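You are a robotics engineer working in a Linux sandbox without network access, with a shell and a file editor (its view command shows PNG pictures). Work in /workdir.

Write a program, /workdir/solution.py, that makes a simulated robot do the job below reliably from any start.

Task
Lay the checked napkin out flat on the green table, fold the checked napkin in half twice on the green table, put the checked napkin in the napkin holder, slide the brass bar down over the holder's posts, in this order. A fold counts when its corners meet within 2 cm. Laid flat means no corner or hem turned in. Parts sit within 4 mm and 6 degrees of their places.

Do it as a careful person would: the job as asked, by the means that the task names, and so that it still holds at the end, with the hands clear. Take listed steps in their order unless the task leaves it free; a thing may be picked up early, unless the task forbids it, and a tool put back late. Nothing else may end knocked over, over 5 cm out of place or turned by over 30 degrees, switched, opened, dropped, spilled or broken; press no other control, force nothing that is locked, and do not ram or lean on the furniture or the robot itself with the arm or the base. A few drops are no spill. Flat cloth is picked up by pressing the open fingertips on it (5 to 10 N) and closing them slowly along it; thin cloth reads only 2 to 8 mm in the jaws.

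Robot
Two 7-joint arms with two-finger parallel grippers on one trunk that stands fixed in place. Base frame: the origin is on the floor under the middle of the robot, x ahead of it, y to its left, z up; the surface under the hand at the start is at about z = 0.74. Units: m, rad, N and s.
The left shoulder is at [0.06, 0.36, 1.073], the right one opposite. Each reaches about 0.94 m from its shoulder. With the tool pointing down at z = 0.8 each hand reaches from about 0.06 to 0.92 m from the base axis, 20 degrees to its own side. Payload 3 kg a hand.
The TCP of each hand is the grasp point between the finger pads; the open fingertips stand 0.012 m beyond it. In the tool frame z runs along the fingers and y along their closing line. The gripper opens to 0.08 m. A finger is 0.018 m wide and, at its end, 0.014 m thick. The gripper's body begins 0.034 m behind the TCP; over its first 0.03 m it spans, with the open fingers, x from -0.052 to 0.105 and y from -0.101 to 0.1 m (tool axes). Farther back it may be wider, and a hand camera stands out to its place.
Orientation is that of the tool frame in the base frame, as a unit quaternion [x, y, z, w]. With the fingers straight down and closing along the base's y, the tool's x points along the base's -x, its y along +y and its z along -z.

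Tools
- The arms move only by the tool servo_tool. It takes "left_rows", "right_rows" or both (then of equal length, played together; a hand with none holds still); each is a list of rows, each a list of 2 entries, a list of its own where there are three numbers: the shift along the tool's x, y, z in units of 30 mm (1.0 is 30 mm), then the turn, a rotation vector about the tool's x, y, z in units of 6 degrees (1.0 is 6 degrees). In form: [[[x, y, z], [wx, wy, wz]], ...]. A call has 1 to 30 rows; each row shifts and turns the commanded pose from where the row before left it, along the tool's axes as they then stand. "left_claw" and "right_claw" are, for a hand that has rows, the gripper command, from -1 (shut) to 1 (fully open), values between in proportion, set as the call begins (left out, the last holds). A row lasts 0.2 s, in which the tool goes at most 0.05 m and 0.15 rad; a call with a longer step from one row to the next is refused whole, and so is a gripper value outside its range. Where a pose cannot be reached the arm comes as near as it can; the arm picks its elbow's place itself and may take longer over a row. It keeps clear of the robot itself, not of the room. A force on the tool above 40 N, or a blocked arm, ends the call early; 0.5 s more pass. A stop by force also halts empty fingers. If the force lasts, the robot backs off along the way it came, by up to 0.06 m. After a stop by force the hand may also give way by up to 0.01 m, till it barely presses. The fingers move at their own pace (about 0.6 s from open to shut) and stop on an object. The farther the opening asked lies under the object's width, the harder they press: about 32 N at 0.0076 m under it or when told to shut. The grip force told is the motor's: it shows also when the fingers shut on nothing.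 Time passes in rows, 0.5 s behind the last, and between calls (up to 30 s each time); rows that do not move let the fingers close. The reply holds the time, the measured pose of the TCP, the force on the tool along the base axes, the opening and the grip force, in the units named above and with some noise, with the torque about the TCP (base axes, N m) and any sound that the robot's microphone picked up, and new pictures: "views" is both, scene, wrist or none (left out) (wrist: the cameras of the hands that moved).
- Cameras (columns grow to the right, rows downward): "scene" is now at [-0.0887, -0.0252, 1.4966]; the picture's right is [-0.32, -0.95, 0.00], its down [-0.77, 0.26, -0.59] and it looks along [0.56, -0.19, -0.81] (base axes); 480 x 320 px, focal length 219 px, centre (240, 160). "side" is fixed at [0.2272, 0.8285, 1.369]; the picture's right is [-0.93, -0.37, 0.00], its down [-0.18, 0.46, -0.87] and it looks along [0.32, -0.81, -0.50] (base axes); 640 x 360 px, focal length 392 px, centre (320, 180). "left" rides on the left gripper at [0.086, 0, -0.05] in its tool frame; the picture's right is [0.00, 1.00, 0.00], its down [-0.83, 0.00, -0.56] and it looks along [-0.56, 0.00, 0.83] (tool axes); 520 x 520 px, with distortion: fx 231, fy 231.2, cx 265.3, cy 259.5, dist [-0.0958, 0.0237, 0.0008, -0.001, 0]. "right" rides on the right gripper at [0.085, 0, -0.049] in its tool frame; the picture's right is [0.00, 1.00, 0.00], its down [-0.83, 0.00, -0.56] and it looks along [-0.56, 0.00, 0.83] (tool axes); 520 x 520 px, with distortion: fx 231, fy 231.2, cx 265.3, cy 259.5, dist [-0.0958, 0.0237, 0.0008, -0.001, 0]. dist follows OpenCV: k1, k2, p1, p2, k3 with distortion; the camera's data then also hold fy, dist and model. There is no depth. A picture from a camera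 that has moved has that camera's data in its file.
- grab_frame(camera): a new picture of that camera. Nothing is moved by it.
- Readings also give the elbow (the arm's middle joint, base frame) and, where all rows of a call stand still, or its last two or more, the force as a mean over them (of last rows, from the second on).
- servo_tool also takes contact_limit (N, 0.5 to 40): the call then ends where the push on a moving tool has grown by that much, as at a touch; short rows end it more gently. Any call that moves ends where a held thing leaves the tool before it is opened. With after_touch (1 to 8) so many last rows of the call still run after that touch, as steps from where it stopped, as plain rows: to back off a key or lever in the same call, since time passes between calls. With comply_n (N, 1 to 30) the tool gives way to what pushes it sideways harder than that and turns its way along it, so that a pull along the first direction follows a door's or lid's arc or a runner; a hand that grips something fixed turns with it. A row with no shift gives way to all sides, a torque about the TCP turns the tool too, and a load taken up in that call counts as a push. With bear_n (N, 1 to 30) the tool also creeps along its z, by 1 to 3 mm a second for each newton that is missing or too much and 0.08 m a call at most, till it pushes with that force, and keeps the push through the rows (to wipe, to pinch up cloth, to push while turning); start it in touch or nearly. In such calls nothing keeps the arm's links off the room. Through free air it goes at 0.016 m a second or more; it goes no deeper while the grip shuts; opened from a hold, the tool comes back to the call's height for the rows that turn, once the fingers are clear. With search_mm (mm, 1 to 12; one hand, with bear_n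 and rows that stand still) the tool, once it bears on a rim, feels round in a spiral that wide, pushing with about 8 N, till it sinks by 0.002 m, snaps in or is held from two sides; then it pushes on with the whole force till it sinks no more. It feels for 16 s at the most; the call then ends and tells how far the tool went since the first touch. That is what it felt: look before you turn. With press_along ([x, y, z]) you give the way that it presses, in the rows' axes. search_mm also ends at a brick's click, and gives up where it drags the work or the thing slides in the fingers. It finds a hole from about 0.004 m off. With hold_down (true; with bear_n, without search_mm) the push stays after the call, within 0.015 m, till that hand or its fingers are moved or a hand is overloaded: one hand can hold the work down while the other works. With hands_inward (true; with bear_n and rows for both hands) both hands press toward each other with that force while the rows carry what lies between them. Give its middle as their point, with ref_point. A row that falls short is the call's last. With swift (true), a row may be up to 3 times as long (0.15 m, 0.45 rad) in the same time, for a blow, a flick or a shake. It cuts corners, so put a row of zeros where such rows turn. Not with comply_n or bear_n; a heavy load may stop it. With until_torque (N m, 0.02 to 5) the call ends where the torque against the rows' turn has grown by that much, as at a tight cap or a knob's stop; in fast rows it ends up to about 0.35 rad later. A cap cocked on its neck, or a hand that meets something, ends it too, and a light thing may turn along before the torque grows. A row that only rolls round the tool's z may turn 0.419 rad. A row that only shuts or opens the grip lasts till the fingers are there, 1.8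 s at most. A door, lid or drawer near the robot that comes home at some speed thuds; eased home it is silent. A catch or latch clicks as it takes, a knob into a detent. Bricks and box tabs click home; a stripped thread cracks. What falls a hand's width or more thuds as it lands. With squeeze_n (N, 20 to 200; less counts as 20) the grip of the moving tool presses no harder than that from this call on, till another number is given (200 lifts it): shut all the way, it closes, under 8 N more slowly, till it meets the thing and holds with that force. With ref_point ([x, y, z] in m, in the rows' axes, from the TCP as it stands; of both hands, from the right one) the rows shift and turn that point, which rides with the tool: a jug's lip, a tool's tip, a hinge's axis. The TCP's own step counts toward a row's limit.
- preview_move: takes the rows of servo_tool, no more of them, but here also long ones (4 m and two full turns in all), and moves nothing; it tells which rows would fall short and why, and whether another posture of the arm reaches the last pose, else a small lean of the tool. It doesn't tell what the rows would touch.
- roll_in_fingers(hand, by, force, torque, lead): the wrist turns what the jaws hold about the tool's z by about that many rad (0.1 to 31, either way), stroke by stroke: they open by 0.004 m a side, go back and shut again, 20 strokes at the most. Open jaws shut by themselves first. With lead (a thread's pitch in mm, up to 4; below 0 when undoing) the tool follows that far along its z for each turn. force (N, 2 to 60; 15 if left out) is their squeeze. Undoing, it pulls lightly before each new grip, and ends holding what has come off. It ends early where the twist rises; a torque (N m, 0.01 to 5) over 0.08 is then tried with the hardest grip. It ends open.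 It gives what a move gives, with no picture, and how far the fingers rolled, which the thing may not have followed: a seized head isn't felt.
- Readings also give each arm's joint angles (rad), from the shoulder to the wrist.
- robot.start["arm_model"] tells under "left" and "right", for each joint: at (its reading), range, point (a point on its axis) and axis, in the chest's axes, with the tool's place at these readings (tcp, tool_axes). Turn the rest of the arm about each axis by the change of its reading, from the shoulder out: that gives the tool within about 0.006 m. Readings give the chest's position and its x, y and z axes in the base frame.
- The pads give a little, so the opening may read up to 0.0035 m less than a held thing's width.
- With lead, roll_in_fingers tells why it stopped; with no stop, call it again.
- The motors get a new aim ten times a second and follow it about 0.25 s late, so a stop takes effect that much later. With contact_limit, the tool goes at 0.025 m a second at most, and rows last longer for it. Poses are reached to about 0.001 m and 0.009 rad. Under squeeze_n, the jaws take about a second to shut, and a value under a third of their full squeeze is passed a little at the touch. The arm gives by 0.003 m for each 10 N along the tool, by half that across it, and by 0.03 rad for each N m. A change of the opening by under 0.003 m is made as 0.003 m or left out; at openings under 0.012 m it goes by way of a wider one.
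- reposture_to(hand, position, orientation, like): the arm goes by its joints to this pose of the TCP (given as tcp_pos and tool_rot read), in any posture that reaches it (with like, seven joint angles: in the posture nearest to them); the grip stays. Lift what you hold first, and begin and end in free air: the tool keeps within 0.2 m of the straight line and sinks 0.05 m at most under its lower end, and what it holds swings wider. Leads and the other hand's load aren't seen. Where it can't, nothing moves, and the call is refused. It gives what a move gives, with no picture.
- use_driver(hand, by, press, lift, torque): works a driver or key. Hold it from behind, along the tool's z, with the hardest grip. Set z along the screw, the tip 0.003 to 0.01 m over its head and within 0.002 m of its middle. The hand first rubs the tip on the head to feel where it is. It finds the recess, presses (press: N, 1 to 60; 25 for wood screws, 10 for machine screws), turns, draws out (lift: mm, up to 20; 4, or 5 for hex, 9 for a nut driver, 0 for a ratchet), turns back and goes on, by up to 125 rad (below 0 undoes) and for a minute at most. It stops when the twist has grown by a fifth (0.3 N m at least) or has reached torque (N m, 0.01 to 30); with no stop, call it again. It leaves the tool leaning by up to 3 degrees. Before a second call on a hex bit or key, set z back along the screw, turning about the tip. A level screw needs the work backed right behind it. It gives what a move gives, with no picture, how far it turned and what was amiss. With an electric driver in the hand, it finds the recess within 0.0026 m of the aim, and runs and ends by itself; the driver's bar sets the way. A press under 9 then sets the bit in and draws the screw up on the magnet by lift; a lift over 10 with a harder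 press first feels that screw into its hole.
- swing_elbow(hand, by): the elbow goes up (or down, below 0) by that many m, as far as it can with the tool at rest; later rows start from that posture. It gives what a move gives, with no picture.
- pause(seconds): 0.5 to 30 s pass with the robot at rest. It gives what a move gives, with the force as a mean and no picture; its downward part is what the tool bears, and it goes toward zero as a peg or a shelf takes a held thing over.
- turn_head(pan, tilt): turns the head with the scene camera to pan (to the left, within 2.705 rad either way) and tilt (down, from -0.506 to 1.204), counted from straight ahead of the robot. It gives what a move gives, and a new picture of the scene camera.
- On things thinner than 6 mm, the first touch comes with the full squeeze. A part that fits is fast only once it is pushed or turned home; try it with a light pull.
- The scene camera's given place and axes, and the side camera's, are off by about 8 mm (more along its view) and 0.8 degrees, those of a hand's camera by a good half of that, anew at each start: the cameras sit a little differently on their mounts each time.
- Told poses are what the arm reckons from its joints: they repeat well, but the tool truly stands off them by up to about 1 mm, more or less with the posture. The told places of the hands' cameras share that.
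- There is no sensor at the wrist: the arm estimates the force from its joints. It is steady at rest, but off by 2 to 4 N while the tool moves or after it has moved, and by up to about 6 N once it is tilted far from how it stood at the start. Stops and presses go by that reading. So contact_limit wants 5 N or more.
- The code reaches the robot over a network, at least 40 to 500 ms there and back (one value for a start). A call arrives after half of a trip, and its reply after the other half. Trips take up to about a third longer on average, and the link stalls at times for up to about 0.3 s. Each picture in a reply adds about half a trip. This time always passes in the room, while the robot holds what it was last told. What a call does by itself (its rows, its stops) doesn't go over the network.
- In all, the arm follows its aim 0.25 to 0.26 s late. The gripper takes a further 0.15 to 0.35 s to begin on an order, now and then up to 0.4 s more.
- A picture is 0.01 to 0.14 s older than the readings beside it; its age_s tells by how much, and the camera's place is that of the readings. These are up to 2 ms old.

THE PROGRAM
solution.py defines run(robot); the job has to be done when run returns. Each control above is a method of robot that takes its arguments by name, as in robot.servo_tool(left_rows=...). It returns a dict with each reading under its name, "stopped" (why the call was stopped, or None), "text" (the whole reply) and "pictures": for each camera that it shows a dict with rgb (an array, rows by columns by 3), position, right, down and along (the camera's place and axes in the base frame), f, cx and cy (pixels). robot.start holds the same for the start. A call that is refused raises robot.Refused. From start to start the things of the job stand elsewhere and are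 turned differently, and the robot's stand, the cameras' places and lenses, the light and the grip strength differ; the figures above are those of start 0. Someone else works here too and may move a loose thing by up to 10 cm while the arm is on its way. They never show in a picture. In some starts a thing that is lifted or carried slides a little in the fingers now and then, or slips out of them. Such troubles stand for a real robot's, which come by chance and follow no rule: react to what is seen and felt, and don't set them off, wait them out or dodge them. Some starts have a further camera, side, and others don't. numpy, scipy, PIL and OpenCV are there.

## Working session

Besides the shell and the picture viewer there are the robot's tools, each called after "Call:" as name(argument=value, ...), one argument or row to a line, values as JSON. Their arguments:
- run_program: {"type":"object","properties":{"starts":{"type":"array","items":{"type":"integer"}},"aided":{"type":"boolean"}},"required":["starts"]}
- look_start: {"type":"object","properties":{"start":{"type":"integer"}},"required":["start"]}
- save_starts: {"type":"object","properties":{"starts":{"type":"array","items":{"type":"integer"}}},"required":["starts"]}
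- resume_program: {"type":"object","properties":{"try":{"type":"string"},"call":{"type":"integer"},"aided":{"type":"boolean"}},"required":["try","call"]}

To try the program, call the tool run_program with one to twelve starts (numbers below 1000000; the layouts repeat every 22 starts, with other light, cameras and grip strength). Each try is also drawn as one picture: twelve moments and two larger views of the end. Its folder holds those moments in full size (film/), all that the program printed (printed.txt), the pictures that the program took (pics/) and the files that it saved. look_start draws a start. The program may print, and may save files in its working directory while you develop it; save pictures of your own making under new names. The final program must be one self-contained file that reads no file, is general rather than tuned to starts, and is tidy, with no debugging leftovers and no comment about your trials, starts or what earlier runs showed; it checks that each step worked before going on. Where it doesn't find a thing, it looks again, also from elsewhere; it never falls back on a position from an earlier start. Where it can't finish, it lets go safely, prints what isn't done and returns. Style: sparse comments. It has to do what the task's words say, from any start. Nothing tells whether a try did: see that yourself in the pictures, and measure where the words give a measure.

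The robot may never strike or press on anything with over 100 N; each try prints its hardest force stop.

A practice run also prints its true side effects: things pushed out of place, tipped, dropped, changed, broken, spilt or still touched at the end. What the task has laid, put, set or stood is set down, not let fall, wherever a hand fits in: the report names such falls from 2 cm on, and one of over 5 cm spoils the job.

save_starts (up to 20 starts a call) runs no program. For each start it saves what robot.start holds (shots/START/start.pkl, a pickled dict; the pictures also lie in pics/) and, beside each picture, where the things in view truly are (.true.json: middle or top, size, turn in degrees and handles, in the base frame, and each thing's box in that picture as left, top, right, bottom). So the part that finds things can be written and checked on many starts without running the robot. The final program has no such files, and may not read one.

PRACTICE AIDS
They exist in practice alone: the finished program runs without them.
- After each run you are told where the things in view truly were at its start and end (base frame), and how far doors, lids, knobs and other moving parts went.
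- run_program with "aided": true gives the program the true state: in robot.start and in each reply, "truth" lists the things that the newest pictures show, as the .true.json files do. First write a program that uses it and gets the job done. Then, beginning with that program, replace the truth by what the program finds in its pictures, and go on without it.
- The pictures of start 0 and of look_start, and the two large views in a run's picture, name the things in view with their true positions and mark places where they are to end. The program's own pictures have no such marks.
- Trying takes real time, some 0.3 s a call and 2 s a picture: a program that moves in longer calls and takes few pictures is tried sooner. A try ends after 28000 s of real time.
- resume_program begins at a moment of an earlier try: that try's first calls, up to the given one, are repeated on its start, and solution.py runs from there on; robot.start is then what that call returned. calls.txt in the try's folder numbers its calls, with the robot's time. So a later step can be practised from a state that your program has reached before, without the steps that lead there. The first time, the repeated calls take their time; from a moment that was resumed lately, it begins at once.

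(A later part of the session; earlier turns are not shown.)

```bash
cd /workdir && cat src/job.py
```

```text
class Failed(Exception):
    pass


class Job:
    def __init__(self, robot):
        self.bot = Bot(robot)
        self.table_z = 0.74
        self.missed = []
        self.released = []
        self.trailing = None

    def find_layout(self):
        board = np.array(thing(self.bot, 'slim maple board')['centre'])
        self.holder = board[:2] + [0.037, 0]
        self.front = board[0] - 0.19
        self.end = board[1] - 0.86
        self.angle = 20.0
        self.near = np.array([self.holder[0] / 2 + 0.37, self.holder[1] - 0.19]) - SIDE * towards(self.angle)
        self.last_seen = np.array(thing(self.bot, 'checked napkin')['centre'])[:2]

    def arcs(self, goals, height=0.13):
        """Up, across and down to the goals."""
        ways = {}
        for hand, (p, rot) in goals.items():
            here = self.bot.pos(hand)
            top = self.table_z + height
            out = here[:2] - SHOULDER[hand]
            ways[hand] = [(xyz(SHOULDER[hand] + unit(out) * max(norm(out), 0.34), max(here[2], top)), None),
                          (xyz(p, max(p[2], top)), rot), (p, rot)]
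        return ways

    def travel(self, goals, **args):
        return self.bot.move(self.arcs(goals), **args)

    def go(self, hand, p, rot, **args):
        """Takes an empty hand to a pose in free air, and untwists the arm where that is needed."""
        arrived = self.travel({hand: (p, rot)}, **args)
        if not arrived or abs(self.bot.s[hand + "_joint angles"][2]) > 0.6:
            log('REPOSTURE', hand, arrived)
            arrived = self.bot.reposture(hand, p, rot) or arrived
        return arrived

    def park_left(self, aside=0.1):
        p = xyz(self.holder + [-0.03, aside], self.table_z + 0.27)
        if norm(self.bot.pos("left") - p) > 0.01:
            self.go("left", p, tool(-100), left_claw=1)

    def look(self, xy, height=0.38, yaw=0.0, tilt=0.0):
        rot = tool(yaw, (tilt - 16) * towards(yaw))
        self.go("right", xyz(xy, self.table_z + height) - rot.apply([0.086, 0, -0.05]), rot, right_claw=1)
        return self.bot.view("right")

    def overhead(self, xy, most=0.66):
        """The place nearest to xy over which the right camera can stand."""
        out = xy - SHOULDER["right"]
        return SHOULDER["right"] + unit(out) * np.clip(norm(out), 0.34, most)

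    def calibrate(self, xy):
        """Finds how the right camera sits off its told place, from two views turned by half a turn against each other."""
        bot, grid, plans = self.bot, Grid(xy, 0.3, 0.001), []
        for turn in (180, 0):
            yaw = heading(xy - SHOULDER["right"]) - 45 + turn
            rgb = self.look(xy, yaw=yaw).sample(grid.at(self.table_z))[0]
            plans.append(hues(cv2.GaussianBlur(rgb, (0, 0), 1))[0])
        match = cv2.matchTemplate(plans[0], plans[1][40:-40, 40:-40], cv2.TM_CCOEFF_NORMED)
        shift = (np.array(np.unravel_index(match.argmax(), match.shape)) - 40) * grid.res / 2
        if match.max() > 0.7:
            bot.mount["right"] += bot.rot("right").inv().apply(xyz(shift, 0))
        log('CAL', match.max(), bot.mount["right"])

    def survey(self):
        self.park_left()
        for height in (0.38, 0.42, 0.5):
            xy = self.overhead(self.last_seen)
            shape = Outline(self.look(xy, height), xy, self.table_z + 0.002)
            if shape.found:
                self.last_seen = shape.centre
                if shape.whole:
                    break
        corners(self.bot)
        return shape

    def clear_of_holder(self, p, rot):
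        points = [xyz(self.holder + [x, y], self.table_z + z) for x, y, z in
                  [(0, s * 0.119, h) for s in (-1, 1) for h in (0.05, 0.08)]
                  + [(x, s * 0.125, 0.04) for s in (-1, 1) for x in np.linspace(-0.113, 0.113, 7)]]
        x, y, z = rot.inv().apply(points - p).T
        body = (z < -0.026) & (((abs(x) < 0.06) & (abs(y) < 0.11)) | ((x > 0) & (x < 0.12) & (abs(y) < 0.045)))
        fingers = (abs(x) < 0.02) & (abs(y) < 0.06)
        return not (body | fingers).any()

    def grip(self, hand, xy, yaw, partner=None):
        """The fingertips' place and the rotation for a pinch on the table, or None if the hand can't get there."""
        p = xyz(xy, self.table_z + 0.012)
        lean = reach_lean(hand, p)
        if lean is None or lean > 27 or xy[0] < self.front + 0.02:
            return None
        rot = stance(hand, p, yaw, partner)
        if abs(rot.apply([0, 1, 0])[2]) > 0.03 or norm(yaw_lean(rot)[1]) > 29 or not self.clear_of_holder(p, rot):
            return None
        return np.array(xy), rot

    def single_grip(self, shape, target, closing):
        xy = shape.bite(target, closing)
        yaw = either_way("right", xy, closing)
        return self.grip("right", xy, yaw) or self.grip("right", xy, comfortable("right", xy, yaw + 180))

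    def over(self, grips, height):
        return {hand: (tip_at(xy, self.table_z + height, rot), rot) for hand, (xy, rot) in grips.items()}

    def reachable(self, grips):
        """Tells whether the arms can take these grips without meeting each other."""
        if not all(grips.values()):
            return False
        arcs = self.arcs(self.over(grips, 0.06))
        return self.bot.can({hand: arcs[hand] + [pose] for hand, pose in self.over(grips, 0.006).items()})

    def touch(self, grips, opening, press):
        """Sets the fingertips on the cloth with this force."""
        bot = self.bot
        if not self.travel(self.over(grips, 0.06), **claws(grips, opening)):
            return False
        bot.move(self.over(grips, 0.006), step=0.015)
        bot.move(self.over(grips, 0.001), step=0.002)
        for _ in range(8):
            lack = {hand: press - bot.force(hand)[2] for hand in grips}
            if all(abs(f) < 1 + 0.15 * press for f in lack.values()):
                break
            bot.move({hand: (bot.pos(hand) - np.clip(0.00022 * f, -0.003, 0.003) * UP, None) for hand, f in lack.items()}, step=0.001)
        return True

    def pinch(self, grips, opening=BITE, press=8, anchor=None):
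        """With an anchor, a level direction, the finger on that side stays put while the other one comes to it."""
        bot = self.bot
        held = self.touch(grips, opening, press)
        if held:
            st(bot, 'bear'); snap(bot, grips, 'bear')
            for gap in np.arange(opening - 0.012, 0.005, -0.012) if anchor is not None else ():
                bot.move({hand: [(bot.pos(hand) + xyz(s * anchor, 0), None) for s in (0.002, 0.004, 0.006, 0.006)] for hand in grips},
                         bear_n=press, **claws(grips, gap))
            for _ in range(4):
                if not bot.still(grips, 1, bear_n=press, **claws(grips, 0))["stopped"] and all(bot.gap(hand) < 0.012 for hand in grips):
                    break
                log('   again')
            st(bot, 'shut')
            bot.move({hand: (bot.pos(hand) + 0.03 * UP, None) for hand in grips}, step=0.01, **claws(grips, 0)); st(bot, 'lift')
        empty = [xy for hand, (xy, _) in grips.items() if not (held and self.holds(hand))]
        if empty:
            self.missed += empty; snap(bot, grips, 'miss')
            if held:
                bot.move({hand: (tip_at(xy, self.table_z + 0.004, rot), rot) for hand, (xy, rot) in grips.items()}, step=0.01)
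            self.let_go(list(grips))
        return not empty

    def holds(self, hand):
        return self.bot.gap(hand) > 0.0008

    def let_go(self, hands, opening=0.07, away=(0, 0)):
        bot = self.bot
        away = xyz(away, 0)
        snap(bot, hands, 'down')
        bot.still(hands, 1, **claws(hands, opening))
        bot.move({hand: [(bot.pos(hand) + 0.015 * away + 0.01 * UP, None), (bot.pos(hand) + 0.03 * away + 0.05 * UP, None)]
                  for hand in hands}, step=0.02)
        snap(bot, hands, 'free')
        if len(hands) == 2:
            self.part()

    def part(self):
        bot = self.bot
        bot.move({"left": (bot.pos("left") + [0.02, 0.06, 0.07], None), "right": (bot.pos("right") + [0.02, -0.03, 0.07], None)})

    def doubt(self, xy):
        return sum(norm(xy - other) < 0.015 for other in self.missed)

    def trail(self, shape, tips):
        """Lifts the napkin by one tip and lays it down trailing, with that tip where the left hand reaches it."""
        bot = self.bot
        options = []
        for tip in tips:
            grip = self.single_grip(shape, tip["at"] + 0.045 * tip["inward"], heading(tip["inward"]))
            if grip:
                cramped = max(0.45 - norm(grip[0] - SHOULDER["right"]), 0)
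                options.append((tip["score"] + 3 * norm(tip["at"] - shape.centre) - 0.5 * self.doubt(grip[0]) - 3 * cramped, grip, tip))
        _, grip, tip = max(options, key=lambda option: option[0])
        draw(shape, tips, 'trail', [grip[0]])
        if not self.pinch({"right": grip}):
            return
        way, end = towards(-65), self.holder + [-0.01, -0.225]
        stations = [xyz(end + s * way, self.table_z + z) for s, z in ((0.46, 0.46), (0.38, 0.37), (0.13, 0.09), (0.04, 0.03), (0, 0.017))]
        poses = [(p, stance("right", p, 115)) for p in stations]
        bot.move({"right": [(bot.pos("right") + 0.2 * UP, None), poses[0]]})
        bot.move({"right": poses[1:]}, step=0.035); st(bot, 'trail')
        self.released, self.trailing = [(bot.pos("right")[:2], tip["score"])], None
        self.let_go(["right"])
        self.last_seen = end + 0.17 * way

    def pairs(self, shape, tips):
        """Ways to hold the napkin in two hands, the most promising first."""
        found = []
        for a, b, odds in shape.hems(tips):
            along = unit(b["at"] - a["at"])
            inward = towards(heading(along) + 90)
            if self.trailing is not None:
                odds -= (1.5 if shape.area > 0.6 * SIDE ** 2 else 0.5) * (inward @ self.trailing)
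            neat = (shape.area > 0.55 * SIDE ** 2 and abs(norm(b["at"] - a["at"]) - SIDE) < 0.03 and odds > 0.5
                    and inward @ towards(self.angle) > 0.5)
            for inset in (0.07,) if neat else (0.04, 0.055, 0.07):
                ends = [(tip["at"] + 0.024 * sense * along + inset * inward, tip["score"]) for tip, sense in ((a, 1), (b, -1))]
                ends, scores = zip(*sorted(ends, key=lambda end: -end[0] @ towards(self.angle + 80)))
                grips = self.double_grip(shape, ends)
                if all(grips.values()) or shape.area < 0.55 * SIDE ** 2:
                    break
            odds -= 1.5 * sum(self.doubt(grip[0]) for grip in grips.values() if grip)
            found.append(dict(odds=odds, neat=neat, ends=ends, scores=scores, grips=grips, body=np.sign(cross(ends[1] - ends[0], inward))))
        return sorted(found, key=lambda pair: -pair["odds"] - 1.2 * all(pair["grips"].values()))

    def double_grip(self, shape, ends, slack=(0, 15, -15, 30, -30)):
        """Grips at both ends that close across the line between them, with the cameras facing apart where they can."""
        chord = heading(ends[1] - ends[0])
        grips = dict.fromkeys(HANDS)
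        for hand, end, other, yaws in zip(HANDS, ends, ends[::-1], ((chord, chord - 180), (chord + 180, chord))):
            for yaw in (comfortable(hand, end, yaw + off) for off in slack for yaw in yaws):
                if not grips[hand] and abs(wrap(yaw - chord, 180)) < max(slack) + 5 and self.grip(hand, end, yaw, other):
                    grips[hand] = self.grip(hand, shape.bite(end, yaw + 90) if shape else end, yaw, other)
        if (not -135 < chord < -20 or norm(ends[1] - SHOULDER["right"]) < 0.38
                or (all(grips.values()) and norm(grips["left"][0] - grips["right"][0]) < 0.17)):
            return dict.fromkeys(HANDS)
        return grips

    def abreast(self, stations):
        """Ways for both hands through stations: the left fingertips' place and height, and the heading to the right ones."""
        bot = self.bot
        chord = (bot.pos("right") + bot.rot("right").apply(0.012 * UP) - bot.pos("left") - bot.rot("left").apply(0.012 * UP))[:2]
        ways = {hand: [] for hand in HANDS}
        for left, z, across in stations:
            ends = (left, left + norm(chord) * towards(across))
            for hand, xy, other in zip(HANDS, ends, ends[::-1]):
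                p = xyz(xy, self.table_z + z + 0.012)
                yaw = yaw_lean(bot.rot(hand))[0] + across - heading(chord)
                rot = stance(hand, p, comfortable(hand, p, yaw), other)
                ways[hand].append((tip_at(xy, self.table_z + z, rot), rot))
        return ways

    def carry(self, stations, **args):
        return self.bot.move(self.abreast(stations), **args)

    def raise_taut(self, height, most):
        """Lifts what both hands hold, clear of each other, and draws the right hand away until it is taut."""
        bot = self.bot
        left, chord = bot.pos("left")[:2], (bot.pos("right") - bot.pos("left"))[:2]
        clear = self.near + 0.2 * towards(self.angle)
        self.carry([(left + 0.3 * (clear - left), 0.4 * height, heading(chord)), (clear, height, self.angle - 90)]); st(bot, 'up')
        chord = (bot.pos("right") - bot.pos("left"))[:2]
        if most > norm(chord):
            bot.move({"right": (bot.pos("right") + xyz(unit(chord) * (most - norm(chord)), 0), None)}, step=0.01, contact_limit=6); st(bot, 'taut')
            log('   span %.3f -> %.3f' % (norm(chord), norm((bot.pos("right") - bot.pos("left"))[:2])), bot.force('left'), bot.force('right'))
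            bot.move({"right": (bot.pos("right") - xyz(0.01 * unit(chord), 0), None)})

    def spread(self, pair):
        """Hangs the napkin between both hands and lays it down again, with the hem that they hold leading."""
        bot = self.bot
        if not self.pinch(pair["grips"]):
            return
        u, w, across = towards(self.angle), towards(self.angle - 90), self.angle - 90
        self.raise_taut(0.3 if pair["neat"] else 0.35, 0.32 if pair["neat"] else 0.41)
        if pair["neat"]:
            way = ((0.41, 0.29), (0.36, 0.235), (0.29, 0.195), (0.18, 0.08), (0.13, 0.06), (0.14, 0.03), (0.175, 0.002))
        elif pair["body"] > 0:
            way = ((0.39, 0.34), (0.32, 0.27), (0.25, 0.225), (0.11, 0.07), (0.07, 0.025), (0.04, 0.005))
        else:
            way = ((-0.02, 0.35), (0.06, 0.28), (0.15, 0.23), (0.26, 0.07), (0.285, 0.025), (0.3, 0.005))
        stations = [(self.near + 0.024 * w + s * u, z, across) for s, z in way]
        while not bot.can(self.abreast(stations[:1])) and norm(stations[0][0] - stations[1][0]) > 0.025:
            stations[0] = (stations[0][0] + 0.02 * unit(stations[1][0] - stations[0][0]),) + stations[0][1:]
        self.carry(stations[:1], step=0.035); st(bot, 'hang')
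        self.carry(stations[1:], step=0.025); st(bot, 'laid')
        if pair["neat"]:
            self.smooth_out(-u)
            self.released = []
        else:
            self.released = [(bot.pos(hand)[:2], score) for hand, score in zip(HANDS, pair["scores"])]
            self.let_go(HANDS, away=-pair["body"] * u)
        self.trailing = pair["body"] * u
        self.last_seen = self.near + SIDE / 2 * (u + w)

    def smooth_out(self, way):
        """Presses the held hem on the table, draws the slack out behind it and opens the pleats."""
        bot = self.bot
        way = xyz(way, 0)
        bot.still(HANDS, 3, bear_n=7); snap(bot, HANDS, 't2')
        bot.move({hand: (bot.pos(hand) + 0.06 * way, None) for hand in HANDS}, step=0.0125, bear_n=7)
        bot.move({hand: (bot.pos(hand) + 0.025 * way, None) for hand in HANDS}, step=0.007, bear_n=7, **claws(HANDS, 0.05)); st(bot, 'smooth')
        self.let_go(HANDS, 0.05)

    def press_grips(self, places):
        """Poses in which both hands can press on these places at once."""
        options = {}
        for hand, other in (HANDS, HANDS[::-1]):
            xy = places[hand]
            toward = heading(xy - SHOULDER[hand]) if hand == "left" else heading(places[other] - xy)
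            grips = (self.grip(hand, xy, comfortable(hand, xy, toward + turn), places[other]) for turn in (0, 180, 30, -30, 210, 150))
            options[hand] = [grip for grip in grips if grip][:2]
        for left in options["left"]:
            for right in options["right"]:
                if self.reachable({"left": left, "right": right}):
                    return {"left": left, "right": right}
        return None

    def corners(self, shape):
        """The outline's near left, near right, far right and far left corner."""
        box = shape.box()
        first = np.argmin(box @ towards(self.angle - 45))
        return np.array([shape.line[np.argmax(shape.line @ (box[i] - box[i - 2]))] for i in np.arange(first, first + 4) % 4])

    def tug(self, shape, tried):
        """Holds the napkin down and draws the near corner that falls short most to where the far hem says it belongs."""
        corners = self.corners(shape)
        along = unit(corners[2] - corners[3])
        down = towards(heading(along) - 90)
        middle = (corners[2] + corners[3]) / 2
        shifts = [middle + SIDE * (down + side * along / 2) - corner for side, corner in zip((-1, 1), corners)]
        outs = [unit(down + side * along) for side in (-1, 1)]
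        for i in sorted((0, 1), key=lambda i: -(shifts[i] @ outs[i]) / (1 + 2 * tried.count(i))):
            hand, other = HANDS[i], HANDS[1 - i]
            if shifts[i] @ outs[i] < 0.006 or tried.count(i) > 1:
                continue
            tried.append(i)
            at = shape.inside(corners[i], -outs[i], 0.011)
            for reach, turn in ((0.36, 15), (0.36, 0), (0.3, 15), (0.3, 0), (0.3, -15), (0.24, 0), (0.24, -20)):
                anchor = at + reach * towards(heading(-outs[i]) + turn * (1 - 2 * i))
                grips = shape.read(shape.depth, anchor)[0] > 0.015 and self.press_grips({hand: at, other: anchor})
                if grips:
                    log('   tug', hand, at, anchor, shifts[i]); draw(shape, [], 'tug' + hand[0], [at, anchor, at + shifts[i]])
                    self.stroke(grips, {hand: shifts[i] + 0.005 * outs[i], other: (0, 0)}, opening=0.004, press=7)
                    self.part()
                    return True
        return False

    def fetch(self, shape, pair):
        """Draws the napkin over the table by one end of the pair until both hands can reach the pair."""
        bot = self.bot
        for s in np.arange(0.04, 0.3, 0.02):
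            for (xy, other), score in zip((pair["ends"], pair["ends"][::-1]), pair["scores"]):
                out, axle = heading(xy - shape.centre), xy + 1.33 * (shape.centre - xy)
                for turn in (0, -20, 20, -40, 40, -60, 60, -80, 80):
                    goal = xy + s * towards(out + turn)
                    follower = goal + norm(other - xy) * towards(heading(other - xy) + heading(goal - axle) - out)
                    if not (goal[1] < self.holder[1] - 0.22 and norm(goal - SHOULDER["right"]) > 0.33 and -120 < heading(follower - goal) < -35
                            and reach_lean("left", xyz(goal + [0.015, -0.015], self.table_z + 0.012)) == 0
                            and all(self.double_grip(None, [goal, follower]).values())):
                        continue
                    grip = self.single_grip(shape, xy, heading(other - xy) + 90)
                    if not grip or self.doubt(grip[0]):
                        continue
                    if self.pinch({"right": grip}):
                        rot = tool(comfortable("right", goal, yaw_lean(grip[1])[0] + wrap(heading(goal - axle) - out)))
                        bot.move({"right": [(tip_at(goal, self.table_z + z, rot), rot) for z in (0.015, 0.004)]}, step=0.02)
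                        self.released, self.trailing = [(goal, score)], None
                        self.let_go(["right"], away=unit(goal - axle))
                        self.last_seen = shape.centre + goal - xy
                    return True
        return False

    def stroke(self, grips, shifts, opening=0.08, press=5):
        """Presses the fingertips on the cloth and draws it over the table."""
        bot = self.bot
        if self.touch(grips, opening, press):
            bot.move({hand: (bot.pos(hand) + xyz(shifts[hand], 0), None) for hand in grips}, step=0.01, bear_n=press); st(bot, 'drawn')
            bot.move({hand: (bot.pos(hand) + 0.05 * UP, None) for hand in grips}, step=0.025)

    def is_flat(self, shape):
        corners = self.corners(shape)
        sides = np.linalg.norm(corners - np.roll(corners, 1, 0), axis=1)
        diagonals = np.linalg.norm(corners[:2] - corners[2:], axis=1)
        log('flat?', sides, diagonals, shape.area / SIDE ** 2)
        return sides.min() > SIDE - 0.014 and diagonals.min() > 1.414 * SIDE - 0.022 and shape.area > 0.96 * SIDE ** 2

    def flatten(self, tries=14):
        stale, tugged = 0, None
        for attempt in range(tries + 1):
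            shape = self.survey()
            tips = shape.tips()
            for xy, score in self.released:
                tip = min(tips, key=lambda tip: norm(tip["at"] - xy) - 0.3 * norm(tip["at"] - shape.centre))
                tip["score"] = max(tip["score"], 0.8 * score)
            share = shape.area / SIDE ** 2
            log('SURVEY', attempt, 'area %.3f' % share)
            if self.is_flat(shape) or attempt == tries:
                draw(shape, tips, 'end')
                return shape if share > 0.9 else None
            if tugged is not None and share > 0.6 and self.tug(shape, tugged):
                continue
            tugged = None
            least = (-3.5, -2.5, -1.5, 0, 0.5)[min(stale, 4)] if share < 0.55 else -3 if stale < 8 else 1
            for pair in self.pairs(shape, tips)[:5]:
                log('pair', {k: v for k, v in pair.items() if k not in ('grips', 'scores')}, [bool(g) for g in pair['grips'].values()])
                if pair["odds"] < least:
                    continue
                SNAP[1] = pair['neat']
                if self.reachable(pair["grips"]):
                    draw(shape, tips, ('neat' if pair['neat'] else 'near' if pair['body'] > 0 else 'far') + '%.1f' % pair['odds'], [g[0] for g in pair['grips'].values()])
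                    self.spread(pair)
                    tugged = [] if pair["neat"] else None
                elif pair["odds"] < -1 or not self.fetch(shape, pair):
                    continue
                else:
                    draw(shape, tips, 'fetch%.1f' % pair['odds'], pair['ends'])
                stale += 1
                break
            else:
                SNAP[1] = False
                self.trail(shape, tips)
                stale = 0

    def fold_once(self, shape):
        """Pinches the napkin up along its middle line, so that the halves hang together, and lays them down."""
        box = shape.box()
        middles = (box + np.roll(box, 1, 0)) / 2
        u, w, across = towards(self.angle), towards(self.angle - 90), self.angle - 90
        first = np.argmin(middles @ w)
        left, right = middles[first], middles[first - 2]
        along = unit(right - left)
        grips = self.double_grip(shape, [left + 0.025 * along, right - 0.025 * along], slack=(0,))
        if not all(grips.values()) or not self.pinch(grips):
            return False
        self.raise_taut(0.18, 0)
        end = self.near + 0.21 * u + 0.025 * w
        self.carry([(end + 0.21 * u, 0.17, across)]); st(self.bot, 'hang')
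        self.carry([(end + s * u, z, across) for s, z in ((0.14, 0.09), (0.06, 0.03), (0.04, 0.015), (0, 0.004))], step=0.025)
        self.let_go(HANDS, opening=0.03, away=-u)
        self.last_seen = end + 0.06 * u + 0.14 * w
        return True

    def fold_again(self, shape):
        bot = self.bot
        box = shape.box()
        along = max(box[1] - box[0], box[2] - box[1], key=norm)
        xy, rot = self.grip("right", box.mean(0), wrap(heading(along) + 90 - 20, 180) + 20)
        if not self.pinch({"right": (xy, rot)}, press=18):
            return False
        end, rot = np.array([0.62, -0.42]), tool(90)
        bot.move({"right": [(xyz(xy, self.table_z + 0.2), None), (xyz(end + [0.2, 0], self.table_z + 0.19), rot)]}, step=0.025, turn=5); st(bot, 'hang'); scene(bot)
        bot.move({"right": [(xyz(end + [s, 0], self.table_z + 0.012 + z), rot)
                            for s, z in ((0.14, 0.09), (0.06, 0.03), (0.04, 0.015), (0, 0.005))]}, step=0.025); st(bot, 'laid')
        self.let_go(["right"], opening=0.03, away=(-1, 0))
        self.last_seen = end + [0.06, 0]
        return True

    def stow(self, shape):
        """Takes the folded napkin by its last fold, which faces the robot, and lays it into the holder."""
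        bot = self.bot
        self.park_left(0.4)
        box = shape.box()
        middles = (box + np.roll(box, 1, 0)) / 2
        fold = middles[middles[:, 0].argmin()]
        way = unit(box.mean(0) - fold)
        xy, rot = self.grip("right", fold + 0.022 * way, heading(way) + 90)
        if not self.pinch({"right": (xy, rot)}, press=12, anchor=way):
            return False
        snap(bot, ['right'], 'held')
        rot = tool(90)
        floor = self.table_z + 0.016 + 0.012
        bot.move({"right": [(xyz(xy, self.table_z + 0.29), None), (xyz(self.holder + [0.09, 0], self.table_z + 0.29), rot)]}, step=0.03); st(bot, 'hang'); scene(bot); snap(bot, ['right'], 'over')
        bot.move({"right": [(xyz(self.holder + [s, 0], floor + z), rot) for s, z in ((0.1, 0.15), (0.06, 0.105), (-0.02, 0.03), (-0.055, 0.01))]}, step=0.02); st(bot, 'laid')
        self.let_go(["right"], opening=0.025)
        return True
```

```bash
cd /workdir && cat src/vis.py src/shape.py src/xlib.py src/e6.py src/bench.py mk.sh ed.py
```

```text
class View:
    """A picture with its camera's place; 'blind' marks the pixels that the own gripper hides."""

    def __init__(self, pic, tcp=None, rot=None, gap=0.08):
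        self.rgb = np.ascontiguousarray(pic["rgb"])
        self.p = np.array(pic["position"], float)
        self.R = Rot.from_matrix(np.array([pic["right"], pic["down"], pic["along"]], float).T).as_matrix()
        self.K = np.array([[pic["f"], 0, pic["cx"]], [0, pic.get("fy", pic["f"]), pic["cy"]], [0, 0, 1.0]])
        self.dist = np.array(pic.get("dist", np.zeros(5)), float)
        self.blind = np.zeros(self.rgb.shape[:2], np.uint8)
        if tcp is not None:
            g = gap / 2
            parts = [[(x, s * y, z) for x in (-0.016, 0.016) for y, z in shape] for s in (-1, 1) for shape in (
                [(g - 0.008, 0.018), (g + 0.02, 0.018), (g - 0.008, -0.02), (g + 0.028, -0.02)],
                [(g - 0.002, -0.01), (g + 0.026, -0.005), (g + 0.005, -0.05), (g + 0.05, -0.05)])]
            for part in parts:
                uv = self.project(tcp + rot.apply(part))[0]
                cv2.fillConvexPoly(self.blind, cv2.convexHull(uv.round().astype(np.int32)), 1)
            self.blind[int(self.project(tcp + rot.apply([0.02, 0, -0.025]))[0][1]):] = 1

    def project(self, points):
        c = (np.asarray(points) - self.p) @ self.R
        z = np.maximum(c[..., 2], 1e-4)
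        x, y = c[..., 0] / z, c[..., 1] / z
        r2 = np.minimum(x * x + y * y, 4.0)
        k1, k2, p1, p2, k3 = self.dist
        k = 1 + r2 * (k1 + r2 * (k2 + r2 * k3))
        u = x * k + 2 * p1 * x * y + p2 * (r2 + 2 * x * x)
        v = y * k + 2 * p2 * x * y + p1 * (r2 + 2 * y * y)
        uv = np.stack([self.K[0, 0] * u + self.K[0, 2], self.K[1, 1] * v + self.K[1, 2]], -1)
        return np.clip(uv, -2000, 2000), (c[..., 2] > 0.005) & (r2 < 4.0)

    def rays(self, uv):
        xy = cv2.undistortPointsIter(np.reshape(uv, (-1, 1, 2)).astype(float), self.K, self.dist, None, None,
                                     (cv2.TERM_CRITERIA_COUNT, 20, 0))[:, 0]
        d = np.c_[xy, np.ones(len(xy))] @ self.R.T
        return d / np.linalg.norm(d, axis=1, keepdims=True)

    def sample(self, points):
        uv, ahead = self.project(points)
        uv = uv.astype(np.float32)
        rgb = cv2.remap(self.rgb.astype(np.float32), uv, None, cv2.INTER_LINEAR)
        blind = cv2.remap(self.blind, uv, None, cv2.INTER_NEAREST, borderMode=cv2.BORDER_CONSTANT, borderValue=1)
        return rgb, ahead & (blind == 0)


class Grid:
    """A level raster; rows run along x and columns along y."""

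    def __init__(self, centre, size, res):
        self.res = res
        self.shape = tuple(int(s / res) for s in np.broadcast_to(size, 2))
        self.origin = np.array(centre[:2], float) - res * (np.array(self.shape) - 1) / 2
        self.xy = self.origin + res * np.stack(np.indices(self.shape), -1)

    def at(self, z):
        return np.dstack([self.xy, np.full(self.shape, z)])

    def world(self, col_row):
        return self.origin + self.res * np.asarray(col_row, float)[..., ::-1]

    def pixel(self, xy):
        return ((np.asarray(xy)[..., :2] - self.origin) / self.res)[..., ::-1]


def disc(radius):
    return cv2.getStructuringElement(cv2.MORPH_ELLIPSE, (2 * int(radius) + 1,) * 2)


def grow(mask, radius):
    return cv2.dilate(mask.astype(np.uint8), disc(radius)) > 0


def shrink(mask, radius):
    return cv2.erode(mask.astype(np.uint8), disc(radius)) > 0


def hues(rgb):
    rgb = np.asarray(rgb, np.float32) + 3
    return np.log(rgb[..., 0] / rgb[..., 1]), np.log(rgb[..., 2] / rgb[..., 1])


def table_hue(view):
    red, blue = hues(cv2.blur(view.rgb, (5, 5)))
    green = (red < -0.06) & (blue < -0.02) & (view.blind == 0) & (view.rgb[..., 1] > 30)
    if green.sum() < 500:
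        return -0.18, -0.25
    return np.median(red[green]), np.median(blue[green])


def cloth_mask(view, grid, z):
    """The napkin's silhouette on a level raster, and the cells of the raster that the view covers."""
    rgb, seen = view.sample(grid.at(z))
    red0, blue0 = table_hue(view)
    red, blue = hues(cv2.GaussianBlur(rgb, (0, 0), 0.0008 / grid.res))
    red, blue = red - red0, blue - blue0
    checks = seen & (red > 0.65) & (blue > 0.1 - 0.2 * red) & (rgb[..., 0] > 30)
    checks = grow(shrink(checks, 0.002 / grid.res + 0.5), 0.002 / grid.res + 0.5)
    wood = cv2.blur(blue, (5, 5)) < -0.12 - 0.1 * red
    near = grow(checks, 0.03 / grid.res)
    body = shrink(grow(checks, 0.02 / grid.res), 0.02 / grid.res)
    mask = seen & near & ((red > 0.14) | (body & (rgb[..., 0] > 245))) & (body | ~wood)
    mask = shrink(grow(shrink(mask, 1), 4), 3)
    labels, n = ndimage.label(mask)
    if not (checks & mask).any():
        return np.zeros_like(mask), seen
    best = np.argmax(np.bincount(labels[checks & mask]))
    return ndimage.binary_fill_holes(labels == best), seen


SIDE = 0.33
BITE = 0.06


class Outline:
    """The napkin's silhouette as a closed line (anticlockwise, 2 mm steps), with the run of its checks."""

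    def __init__(self, view, centre, z, size=(0.7, 0.9)):
        self.grid = grid = Grid(centre, size, 0.0015)
        self.mask, seen = cloth_mask(view, grid, z)
        self.area = self.mask.sum() * grid.res ** 2
        self.found = self.area > 0.002
        if not self.found:
            return
        seen[[0, -1]] = seen[:, [0, -1]] = False
        self.whole = not (grow(self.mask, 2) & ~seen).any()
        self.centre = grid.xy[self.mask].mean(0)
        self.rgb = view.sample(grid.at(z))[0]
        line = max(cv2.findContours(self.mask.astype(np.uint8), cv2.RETR_EXTERNAL, cv2.CHAIN_APPROX_NONE)[0], key=len)
        line = ndimage.gaussian_filter1d(grid.world(line[:, 0]), 1.0, axis=0, mode="wrap")
        if cross(line, np.roll(line, -1, 0)).sum() < 0:
            line = line[::-1]
        line = np.vstack([line, line[:1]])
        run = np.r_[0, np.cumsum(np.linalg.norm(np.diff(line, axis=0), axis=1))]
        self.line = np.stack([np.interp(np.arange(0, run[-1], 0.002), run, c) for c in line.T], 1)
        self.depth = (ndimage.distance_transform_edt(self.mask) - ndimage.distance_transform_edt(~self.mask)) * grid.res
        self.stripes = np.sqrt(np.maximum(hues(self.rgb)[0] - table_hue(view)[0] - 0.15, 0))
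        xx, xy, yy = (ndimage.gaussian_filter(self.stripes, 2, order=order) for order in ((2, 0), (1, 1), (0, 2)))
        weave = (xx - yy + 2j * xy) ** 2 * (self.depth > 0.007)
        self.weave = ndimage.gaussian_filter(weave, 7) / (ndimage.gaussian_filter(np.abs(weave), 7) + 1e-12)

    def read(self, image, xy):
        col, row = np.moveaxis(self.grid.pixel(xy), -1, 0)
        return ndimage.map_coordinates(image, [np.atleast_1d(row), np.atleast_1d(col)], order=1)

    def askew(self, xy, direction):
        """The angle between a direction and the checks at these places, in degrees."""
        return abs(wrap(np.degrees(np.angle(self.read(self.weave, xy).mean())) / 4 - heading(direction), 90))

    def tips(self):
        """The convex vertices; 'score' tells how much each looks like one of the napkin's own corners."""
        line, n = self.line, len(self.line)
        back, ahead = np.roll(line, 11, 0) - line, np.roll(line, -11, 0) - line
        angle = np.degrees(np.arctan2(cross(ahead, back), (ahead * back).sum(1))) % 360
        tips = []
        for i in np.flatnonzero((angle <= ndimage.minimum_filter1d(angle, 19, mode="wrap")) & (angle < 158)):
            arms = [line[(i + s * np.arange(3, 19)) % n] for s in (1, -1)]
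            (p, a, bend_a), (q, b, bend_b) = fit_line(arms[0]), fit_line(arms[1])
            opening = np.degrees(np.arctan2(cross(a, b), a @ b)) % 360
            at = p + a * cross(q - p, b) / cross(a, b) if 40 < opening < 140 else line[i]
            blunt = norm(at - line[i])
            at = at if blunt < 0.008 else line[i]
            inward = towards(heading(a) + opening / 2)
            skew = np.hypot(self.askew(at + 0.025 * a + 0.012 * inward, a), self.askew(at + 0.025 * b + 0.012 * inward, b))
            cost = ((opening - 90) / 20) ** 2 + (skew / 20) ** 2 + (blunt / 0.009) ** 2 + ((bend_a + bend_b) / 0.005) ** 2
            tips.append(dict(at=at, index=i, ahead=a, back=b, inward=inward, opening=opening, score=np.exp(-cost)))
        return tips

    def hems(self, tips):
        """Pairs of tips with the cloth to the left of their chord, and the log odds that one whole hem joins them."""
        line, n, cells = self.line, len(self.line), self.grid.xy[self.mask]
        tangent = (np.roll(line, -6, 0) - np.roll(line, 6, 0)) @ [1, 1j]
        tangent /= np.abs(tangent) + 1e-9
        along_checks = (self.read(self.weave, line + 0.014 * np.c_[-tangent.imag, tangent.real]) / tangent ** 4).real
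        bulk = [np.sum(np.linalg.norm(cells - tip["at"], axis=1) < 0.06) * self.grid.res ** 2 / (np.pi * 0.03 ** 2) for tip in tips]
        for a, bulk_a in zip(tips, bulk):
            for b, bulk_b in zip(tips, bulk):
                arc = (a["index"] + np.arange((b["index"] - a["index"]) % n)) % n
                along = unit(b["at"] - a["at"])
                if 0.19 < norm(b["at"] - a["at"]) < 0.42 and np.mean(cross(cells - a["at"], along) > 0) < 0.35:
                    bulge = max(cross(line[arc] - a["at"], along).max(), 0)
                    yield a, b, (1.1 + 1.7 * (a["score"] + b["score"]) - 1.45 * (bulk_a + bulk_b) - 19 * bulge
                                 - 14 * abs(0.002 * len(arc) - SIDE) + 1.8 * along_checks[arc[8:-8]].mean())

    def bite(self, target, closing):
        """The place near the target where both open fingertips stand well on the cloth."""
        shifts = np.mgrid[-0.04:0.041:0.002, -0.04:0.041:0.002].reshape(2, -1).T
        cost = np.linalg.norm(shifts, axis=1)
        for side in (-1, 1):
            cost += 1.5 * np.maximum(0.008 - self.read(self.depth, target + shifts + side * (BITE / 2 + 0.005) * towards(closing)), 0)
        return target + shifts[cost.argmin()]

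    def inside(self, start, way, depth):
        """The first place on a ray that lies this deep within the outline."""
        ray = start + np.outer(np.arange(0, 0.15, 0.001), way)
        return ray[np.argmax(self.read(self.depth, ray) >= depth)]

    def box(self):
        """The corners of the smallest rectangle round the outline, anticlockwise."""
        corners = cv2.boxPoints(cv2.minAreaRect((self.line * 1000).astype(np.float32))).astype(float) / 1000
        return corners if cross(corners[1] - corners[0], corners[2] - corners[1]) > 0 else corners[::-1]


def cross(a, b):
    return a[..., 0] * b[..., 1] - a[..., 1] * b[..., 0]


def fit_line(points):
    middle = points.mean(0)
    along = np.linalg.svd(points - middle, full_matrices=False)[2][0]
    along = along if along @ (points[-1] - points[0]) > 0 else -along
    return middle, along, np.std(cross(points - middle, along))

import time
np.set_printoptions(precision=3,suppress=True,linewidth=250,legacy='1.25')
T0=time.time()
LOG=open('log.txt','w')
def log(*a):
    print(*a,file=LOG,flush=True)
TRUTH={}
def thing(b,name):
    for t in b.s.get('truth',[]): TRUTH[t['name']]=t
    return TRUTH.get(name)
def st(b,tag):
    log(tag,'t%.0f'%b.s['t'],*[f"| {h[0]} {b.pos(h)} Fz{b.force(h)[2]} g{b.gap(h)} {b.s[h+'_grip_force']} q3,7={b.s[h+'_joint angles'][2]:.1f},{b.s[h+'_joint angles'][6]:.1f}" for h in HANDS])
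def corners(b):
    l=[t for t in b.s.get('truth',[]) if t['name']=='checked napkin']
    if l:
        n=l[0]; log('     K call',NCALL[0],'real %.0f'%(time.time()-T0),n['own_corners'],n['lies_open'],'top',n['top_z'],{k:v for k,v in n.items() if k not in('name','centre','corners','top_z','own_corners','lies_open','box')} or '')
        return np.array(n['own_corners'])
_call=Bot.call
NCALL=[0]
def _logged(self,name,**a):
    r=_call(self,name,**a); NCALL[0]+=1
    extra=[l for l in r['text'].split('\n') if not l.startswith(('t:','left_','right_','chest','head','left joints allow','right joints allow','stops so far'))]
    if extra and name!='grab_frame': log('   !!',NCALL[0],name,r['t'],' / '.join(extra)[:300])
    return r
Bot.call=_logged
NPIC=[0]
def draw(o,tips=(),tag='',extra=()):
    im=o.rgb.astype(np.uint8).copy()
    for t in tips:
        c=tuple(o.grid.pixel(t['at']).round().astype(int).tolist())
        cv2.circle(im,c,4,(0,0,255) if t['score']>.3 else (255,255,0),1); cv2.putText(im,'%.0f'%(100*t['score']),(c[0]+5,c[1]),0,.6,(0,0,0),2)
    for p in extra: cv2.drawMarker(im,tuple(o.grid.pixel(p).round().astype(int).tolist()),(0,255,255),0,9,1)
    r,c=o.grid.pixel(o.centre)[::-1]
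    im=cv2.getRectSubPix(im,(380,380),(float(c),float(r)))
    cv2.imwrite('d%02d_%s.png'%(NPIC[0],tag),im[:,:,::-1]); NPIC[0]+=1
SNAP=[0,True]
def snap(b,hands,tag):
    if not SNAP[1]: return
    for h in hands:
        v=b.view(h); u=v.project(b.pos(h))[0]
        im=cv2.getRectSubPix(v.rgb,(300,300),(float(u[0]),float(u[1]-40)))
        cv2.imwrite('s%03d_%d%s_%s.png'%(SNAP[0],NPIC[0]-1,h[0],tag),im[:,:,::-1]); SNAP[0]+=1
def scene(b):
    if SNAP[1]:
        cv2.imwrite('h%03d_%d.png'%(SNAP[0],NPIC[0]-1),b.view('scene').rgb[:,:,::-1]); SNAP[0]+=1
def run(robot):
    j=Job(robot); j.find_layout(); j.park_left()
    j.calibrate(j.overhead(j.last_seen,.58))
    sh=j.flatten(15); SNAP[1]=True
    if sh and j.fold_once(sh):
        sh=j.survey(); draw(sh,sh.tips(),'fold1')
        if j.fold_again(sh):
            sh=j.survey(); draw(sh,sh.tips(),'fold2')
            if j.stow(sh):
                v=j.look(j.holder,.3,yaw=0); corners(j.bot)
                draw(Outline(v,j.holder,.76),[],'in')
def bench(j,xy,closing,opening,press,follow=0,tilt=0,tag=''):
    """closing: heading toward the outer finger"""
    b=j.bot; c=towards(closing); H=['right']
    rot=tool(either_way('right',xy,closing),-tilt*c)
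    j.travel({'right':(tip_at(xy,.79,rot),rot)},**claws(H,opening))
    b.move({'right':(tip_at(xy,.745,rot),rot)},step=.015)
    b.still(H,5,bear_n=press); st(b,tag+' bear'); snap(b,H,tag+'bear')
    if follow:
        for o in np.arange(opening-.012,.005,-.012):
            b.move({'right':[(b.pos('right')-xyz(.006*follow*c,0)*k/3,None) for k in (1,2,3,3)]},bear_n=press,**claws(H,o)); st(b,'  %.3f'%o)
        snap(b,H,tag+'mid')
    b.still(H,1,bear_n=press,**claws(H,0)); st(b,'shut'); snap(b,H,tag+'shut')
    p=b.pos('right')
    b.move({'right':(p+.05*UP,None)},step=.0125); st(b,'lift'); snap(b,H,tag+'lift')
    b.move({'right':(p+.003*UP,None)},step=.0125)
    b.still(H,1,**claws(H,opening)); b.move({'right':(p+.05*UP,None)},step=.025); snap(b,H,tag+'free')
def strip(j):
    sh=j.survey(); draw(sh,sh.tips(),'strip')
    box=sh.box(); al=max(box[1]-box[0],box[2]-box[1],key=norm); al=al*np.sign(al[1]); return sh,box.mean(0),unit(al),norm(al)
def edge(sh,c,d):
    s=np.arange(0,.25,.001); return c+d*s[np.argmax(sh.read(sh.depth,c+np.outer(s,d))<0)]
def setup(robot):
    j=Job(robot); b=j.bot
    b.view('scene'); j.find_layout(); j.park_left()
    j.calibrate(j.overhead(j.last_seen,.58)); return j
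cd /workdir; cat src/base.py src/vis.py src/shape.py src/hands.py src/xlib.py src/job.py $(for n in "$@"; do echo src/$n.py; done) > solution.py; python3 -m py_compile solution.py; date
import re
class F:
    def __init__(s,n): s.n='/workdir/src/%s.py'%n; s.s=open(s.n).read()
    def sub(s,name,new,ind='    '):
        a=s.s.index('\n'+ind+'def %s('%name)+1; m=re.search(r'\n(%sdef |def |class )'%ind,s.s[a+5:]); b=a+5+m.start()+1 if m else len(s.s)
        top=m and not s.s[b:].startswith(' ')
        s.s=s.s[:a]+new.strip('\n')+(('\n\n\n' if top else '\n\n') if new.strip() else '\n' if top and ind else '')+s.s[b:]
    def rep(s,a,b):
        assert s.s.count(a)==1,(s.s.count(a),a); s.s=s.s.replace(a,b)
    def add(s,new): s.s=s.s.rstrip('\n')+'\n\n'+new.strip('\n')+'\n'
    def save(s): open(s.n,'w').write(s.s.rstrip('\n')+'\n')
```

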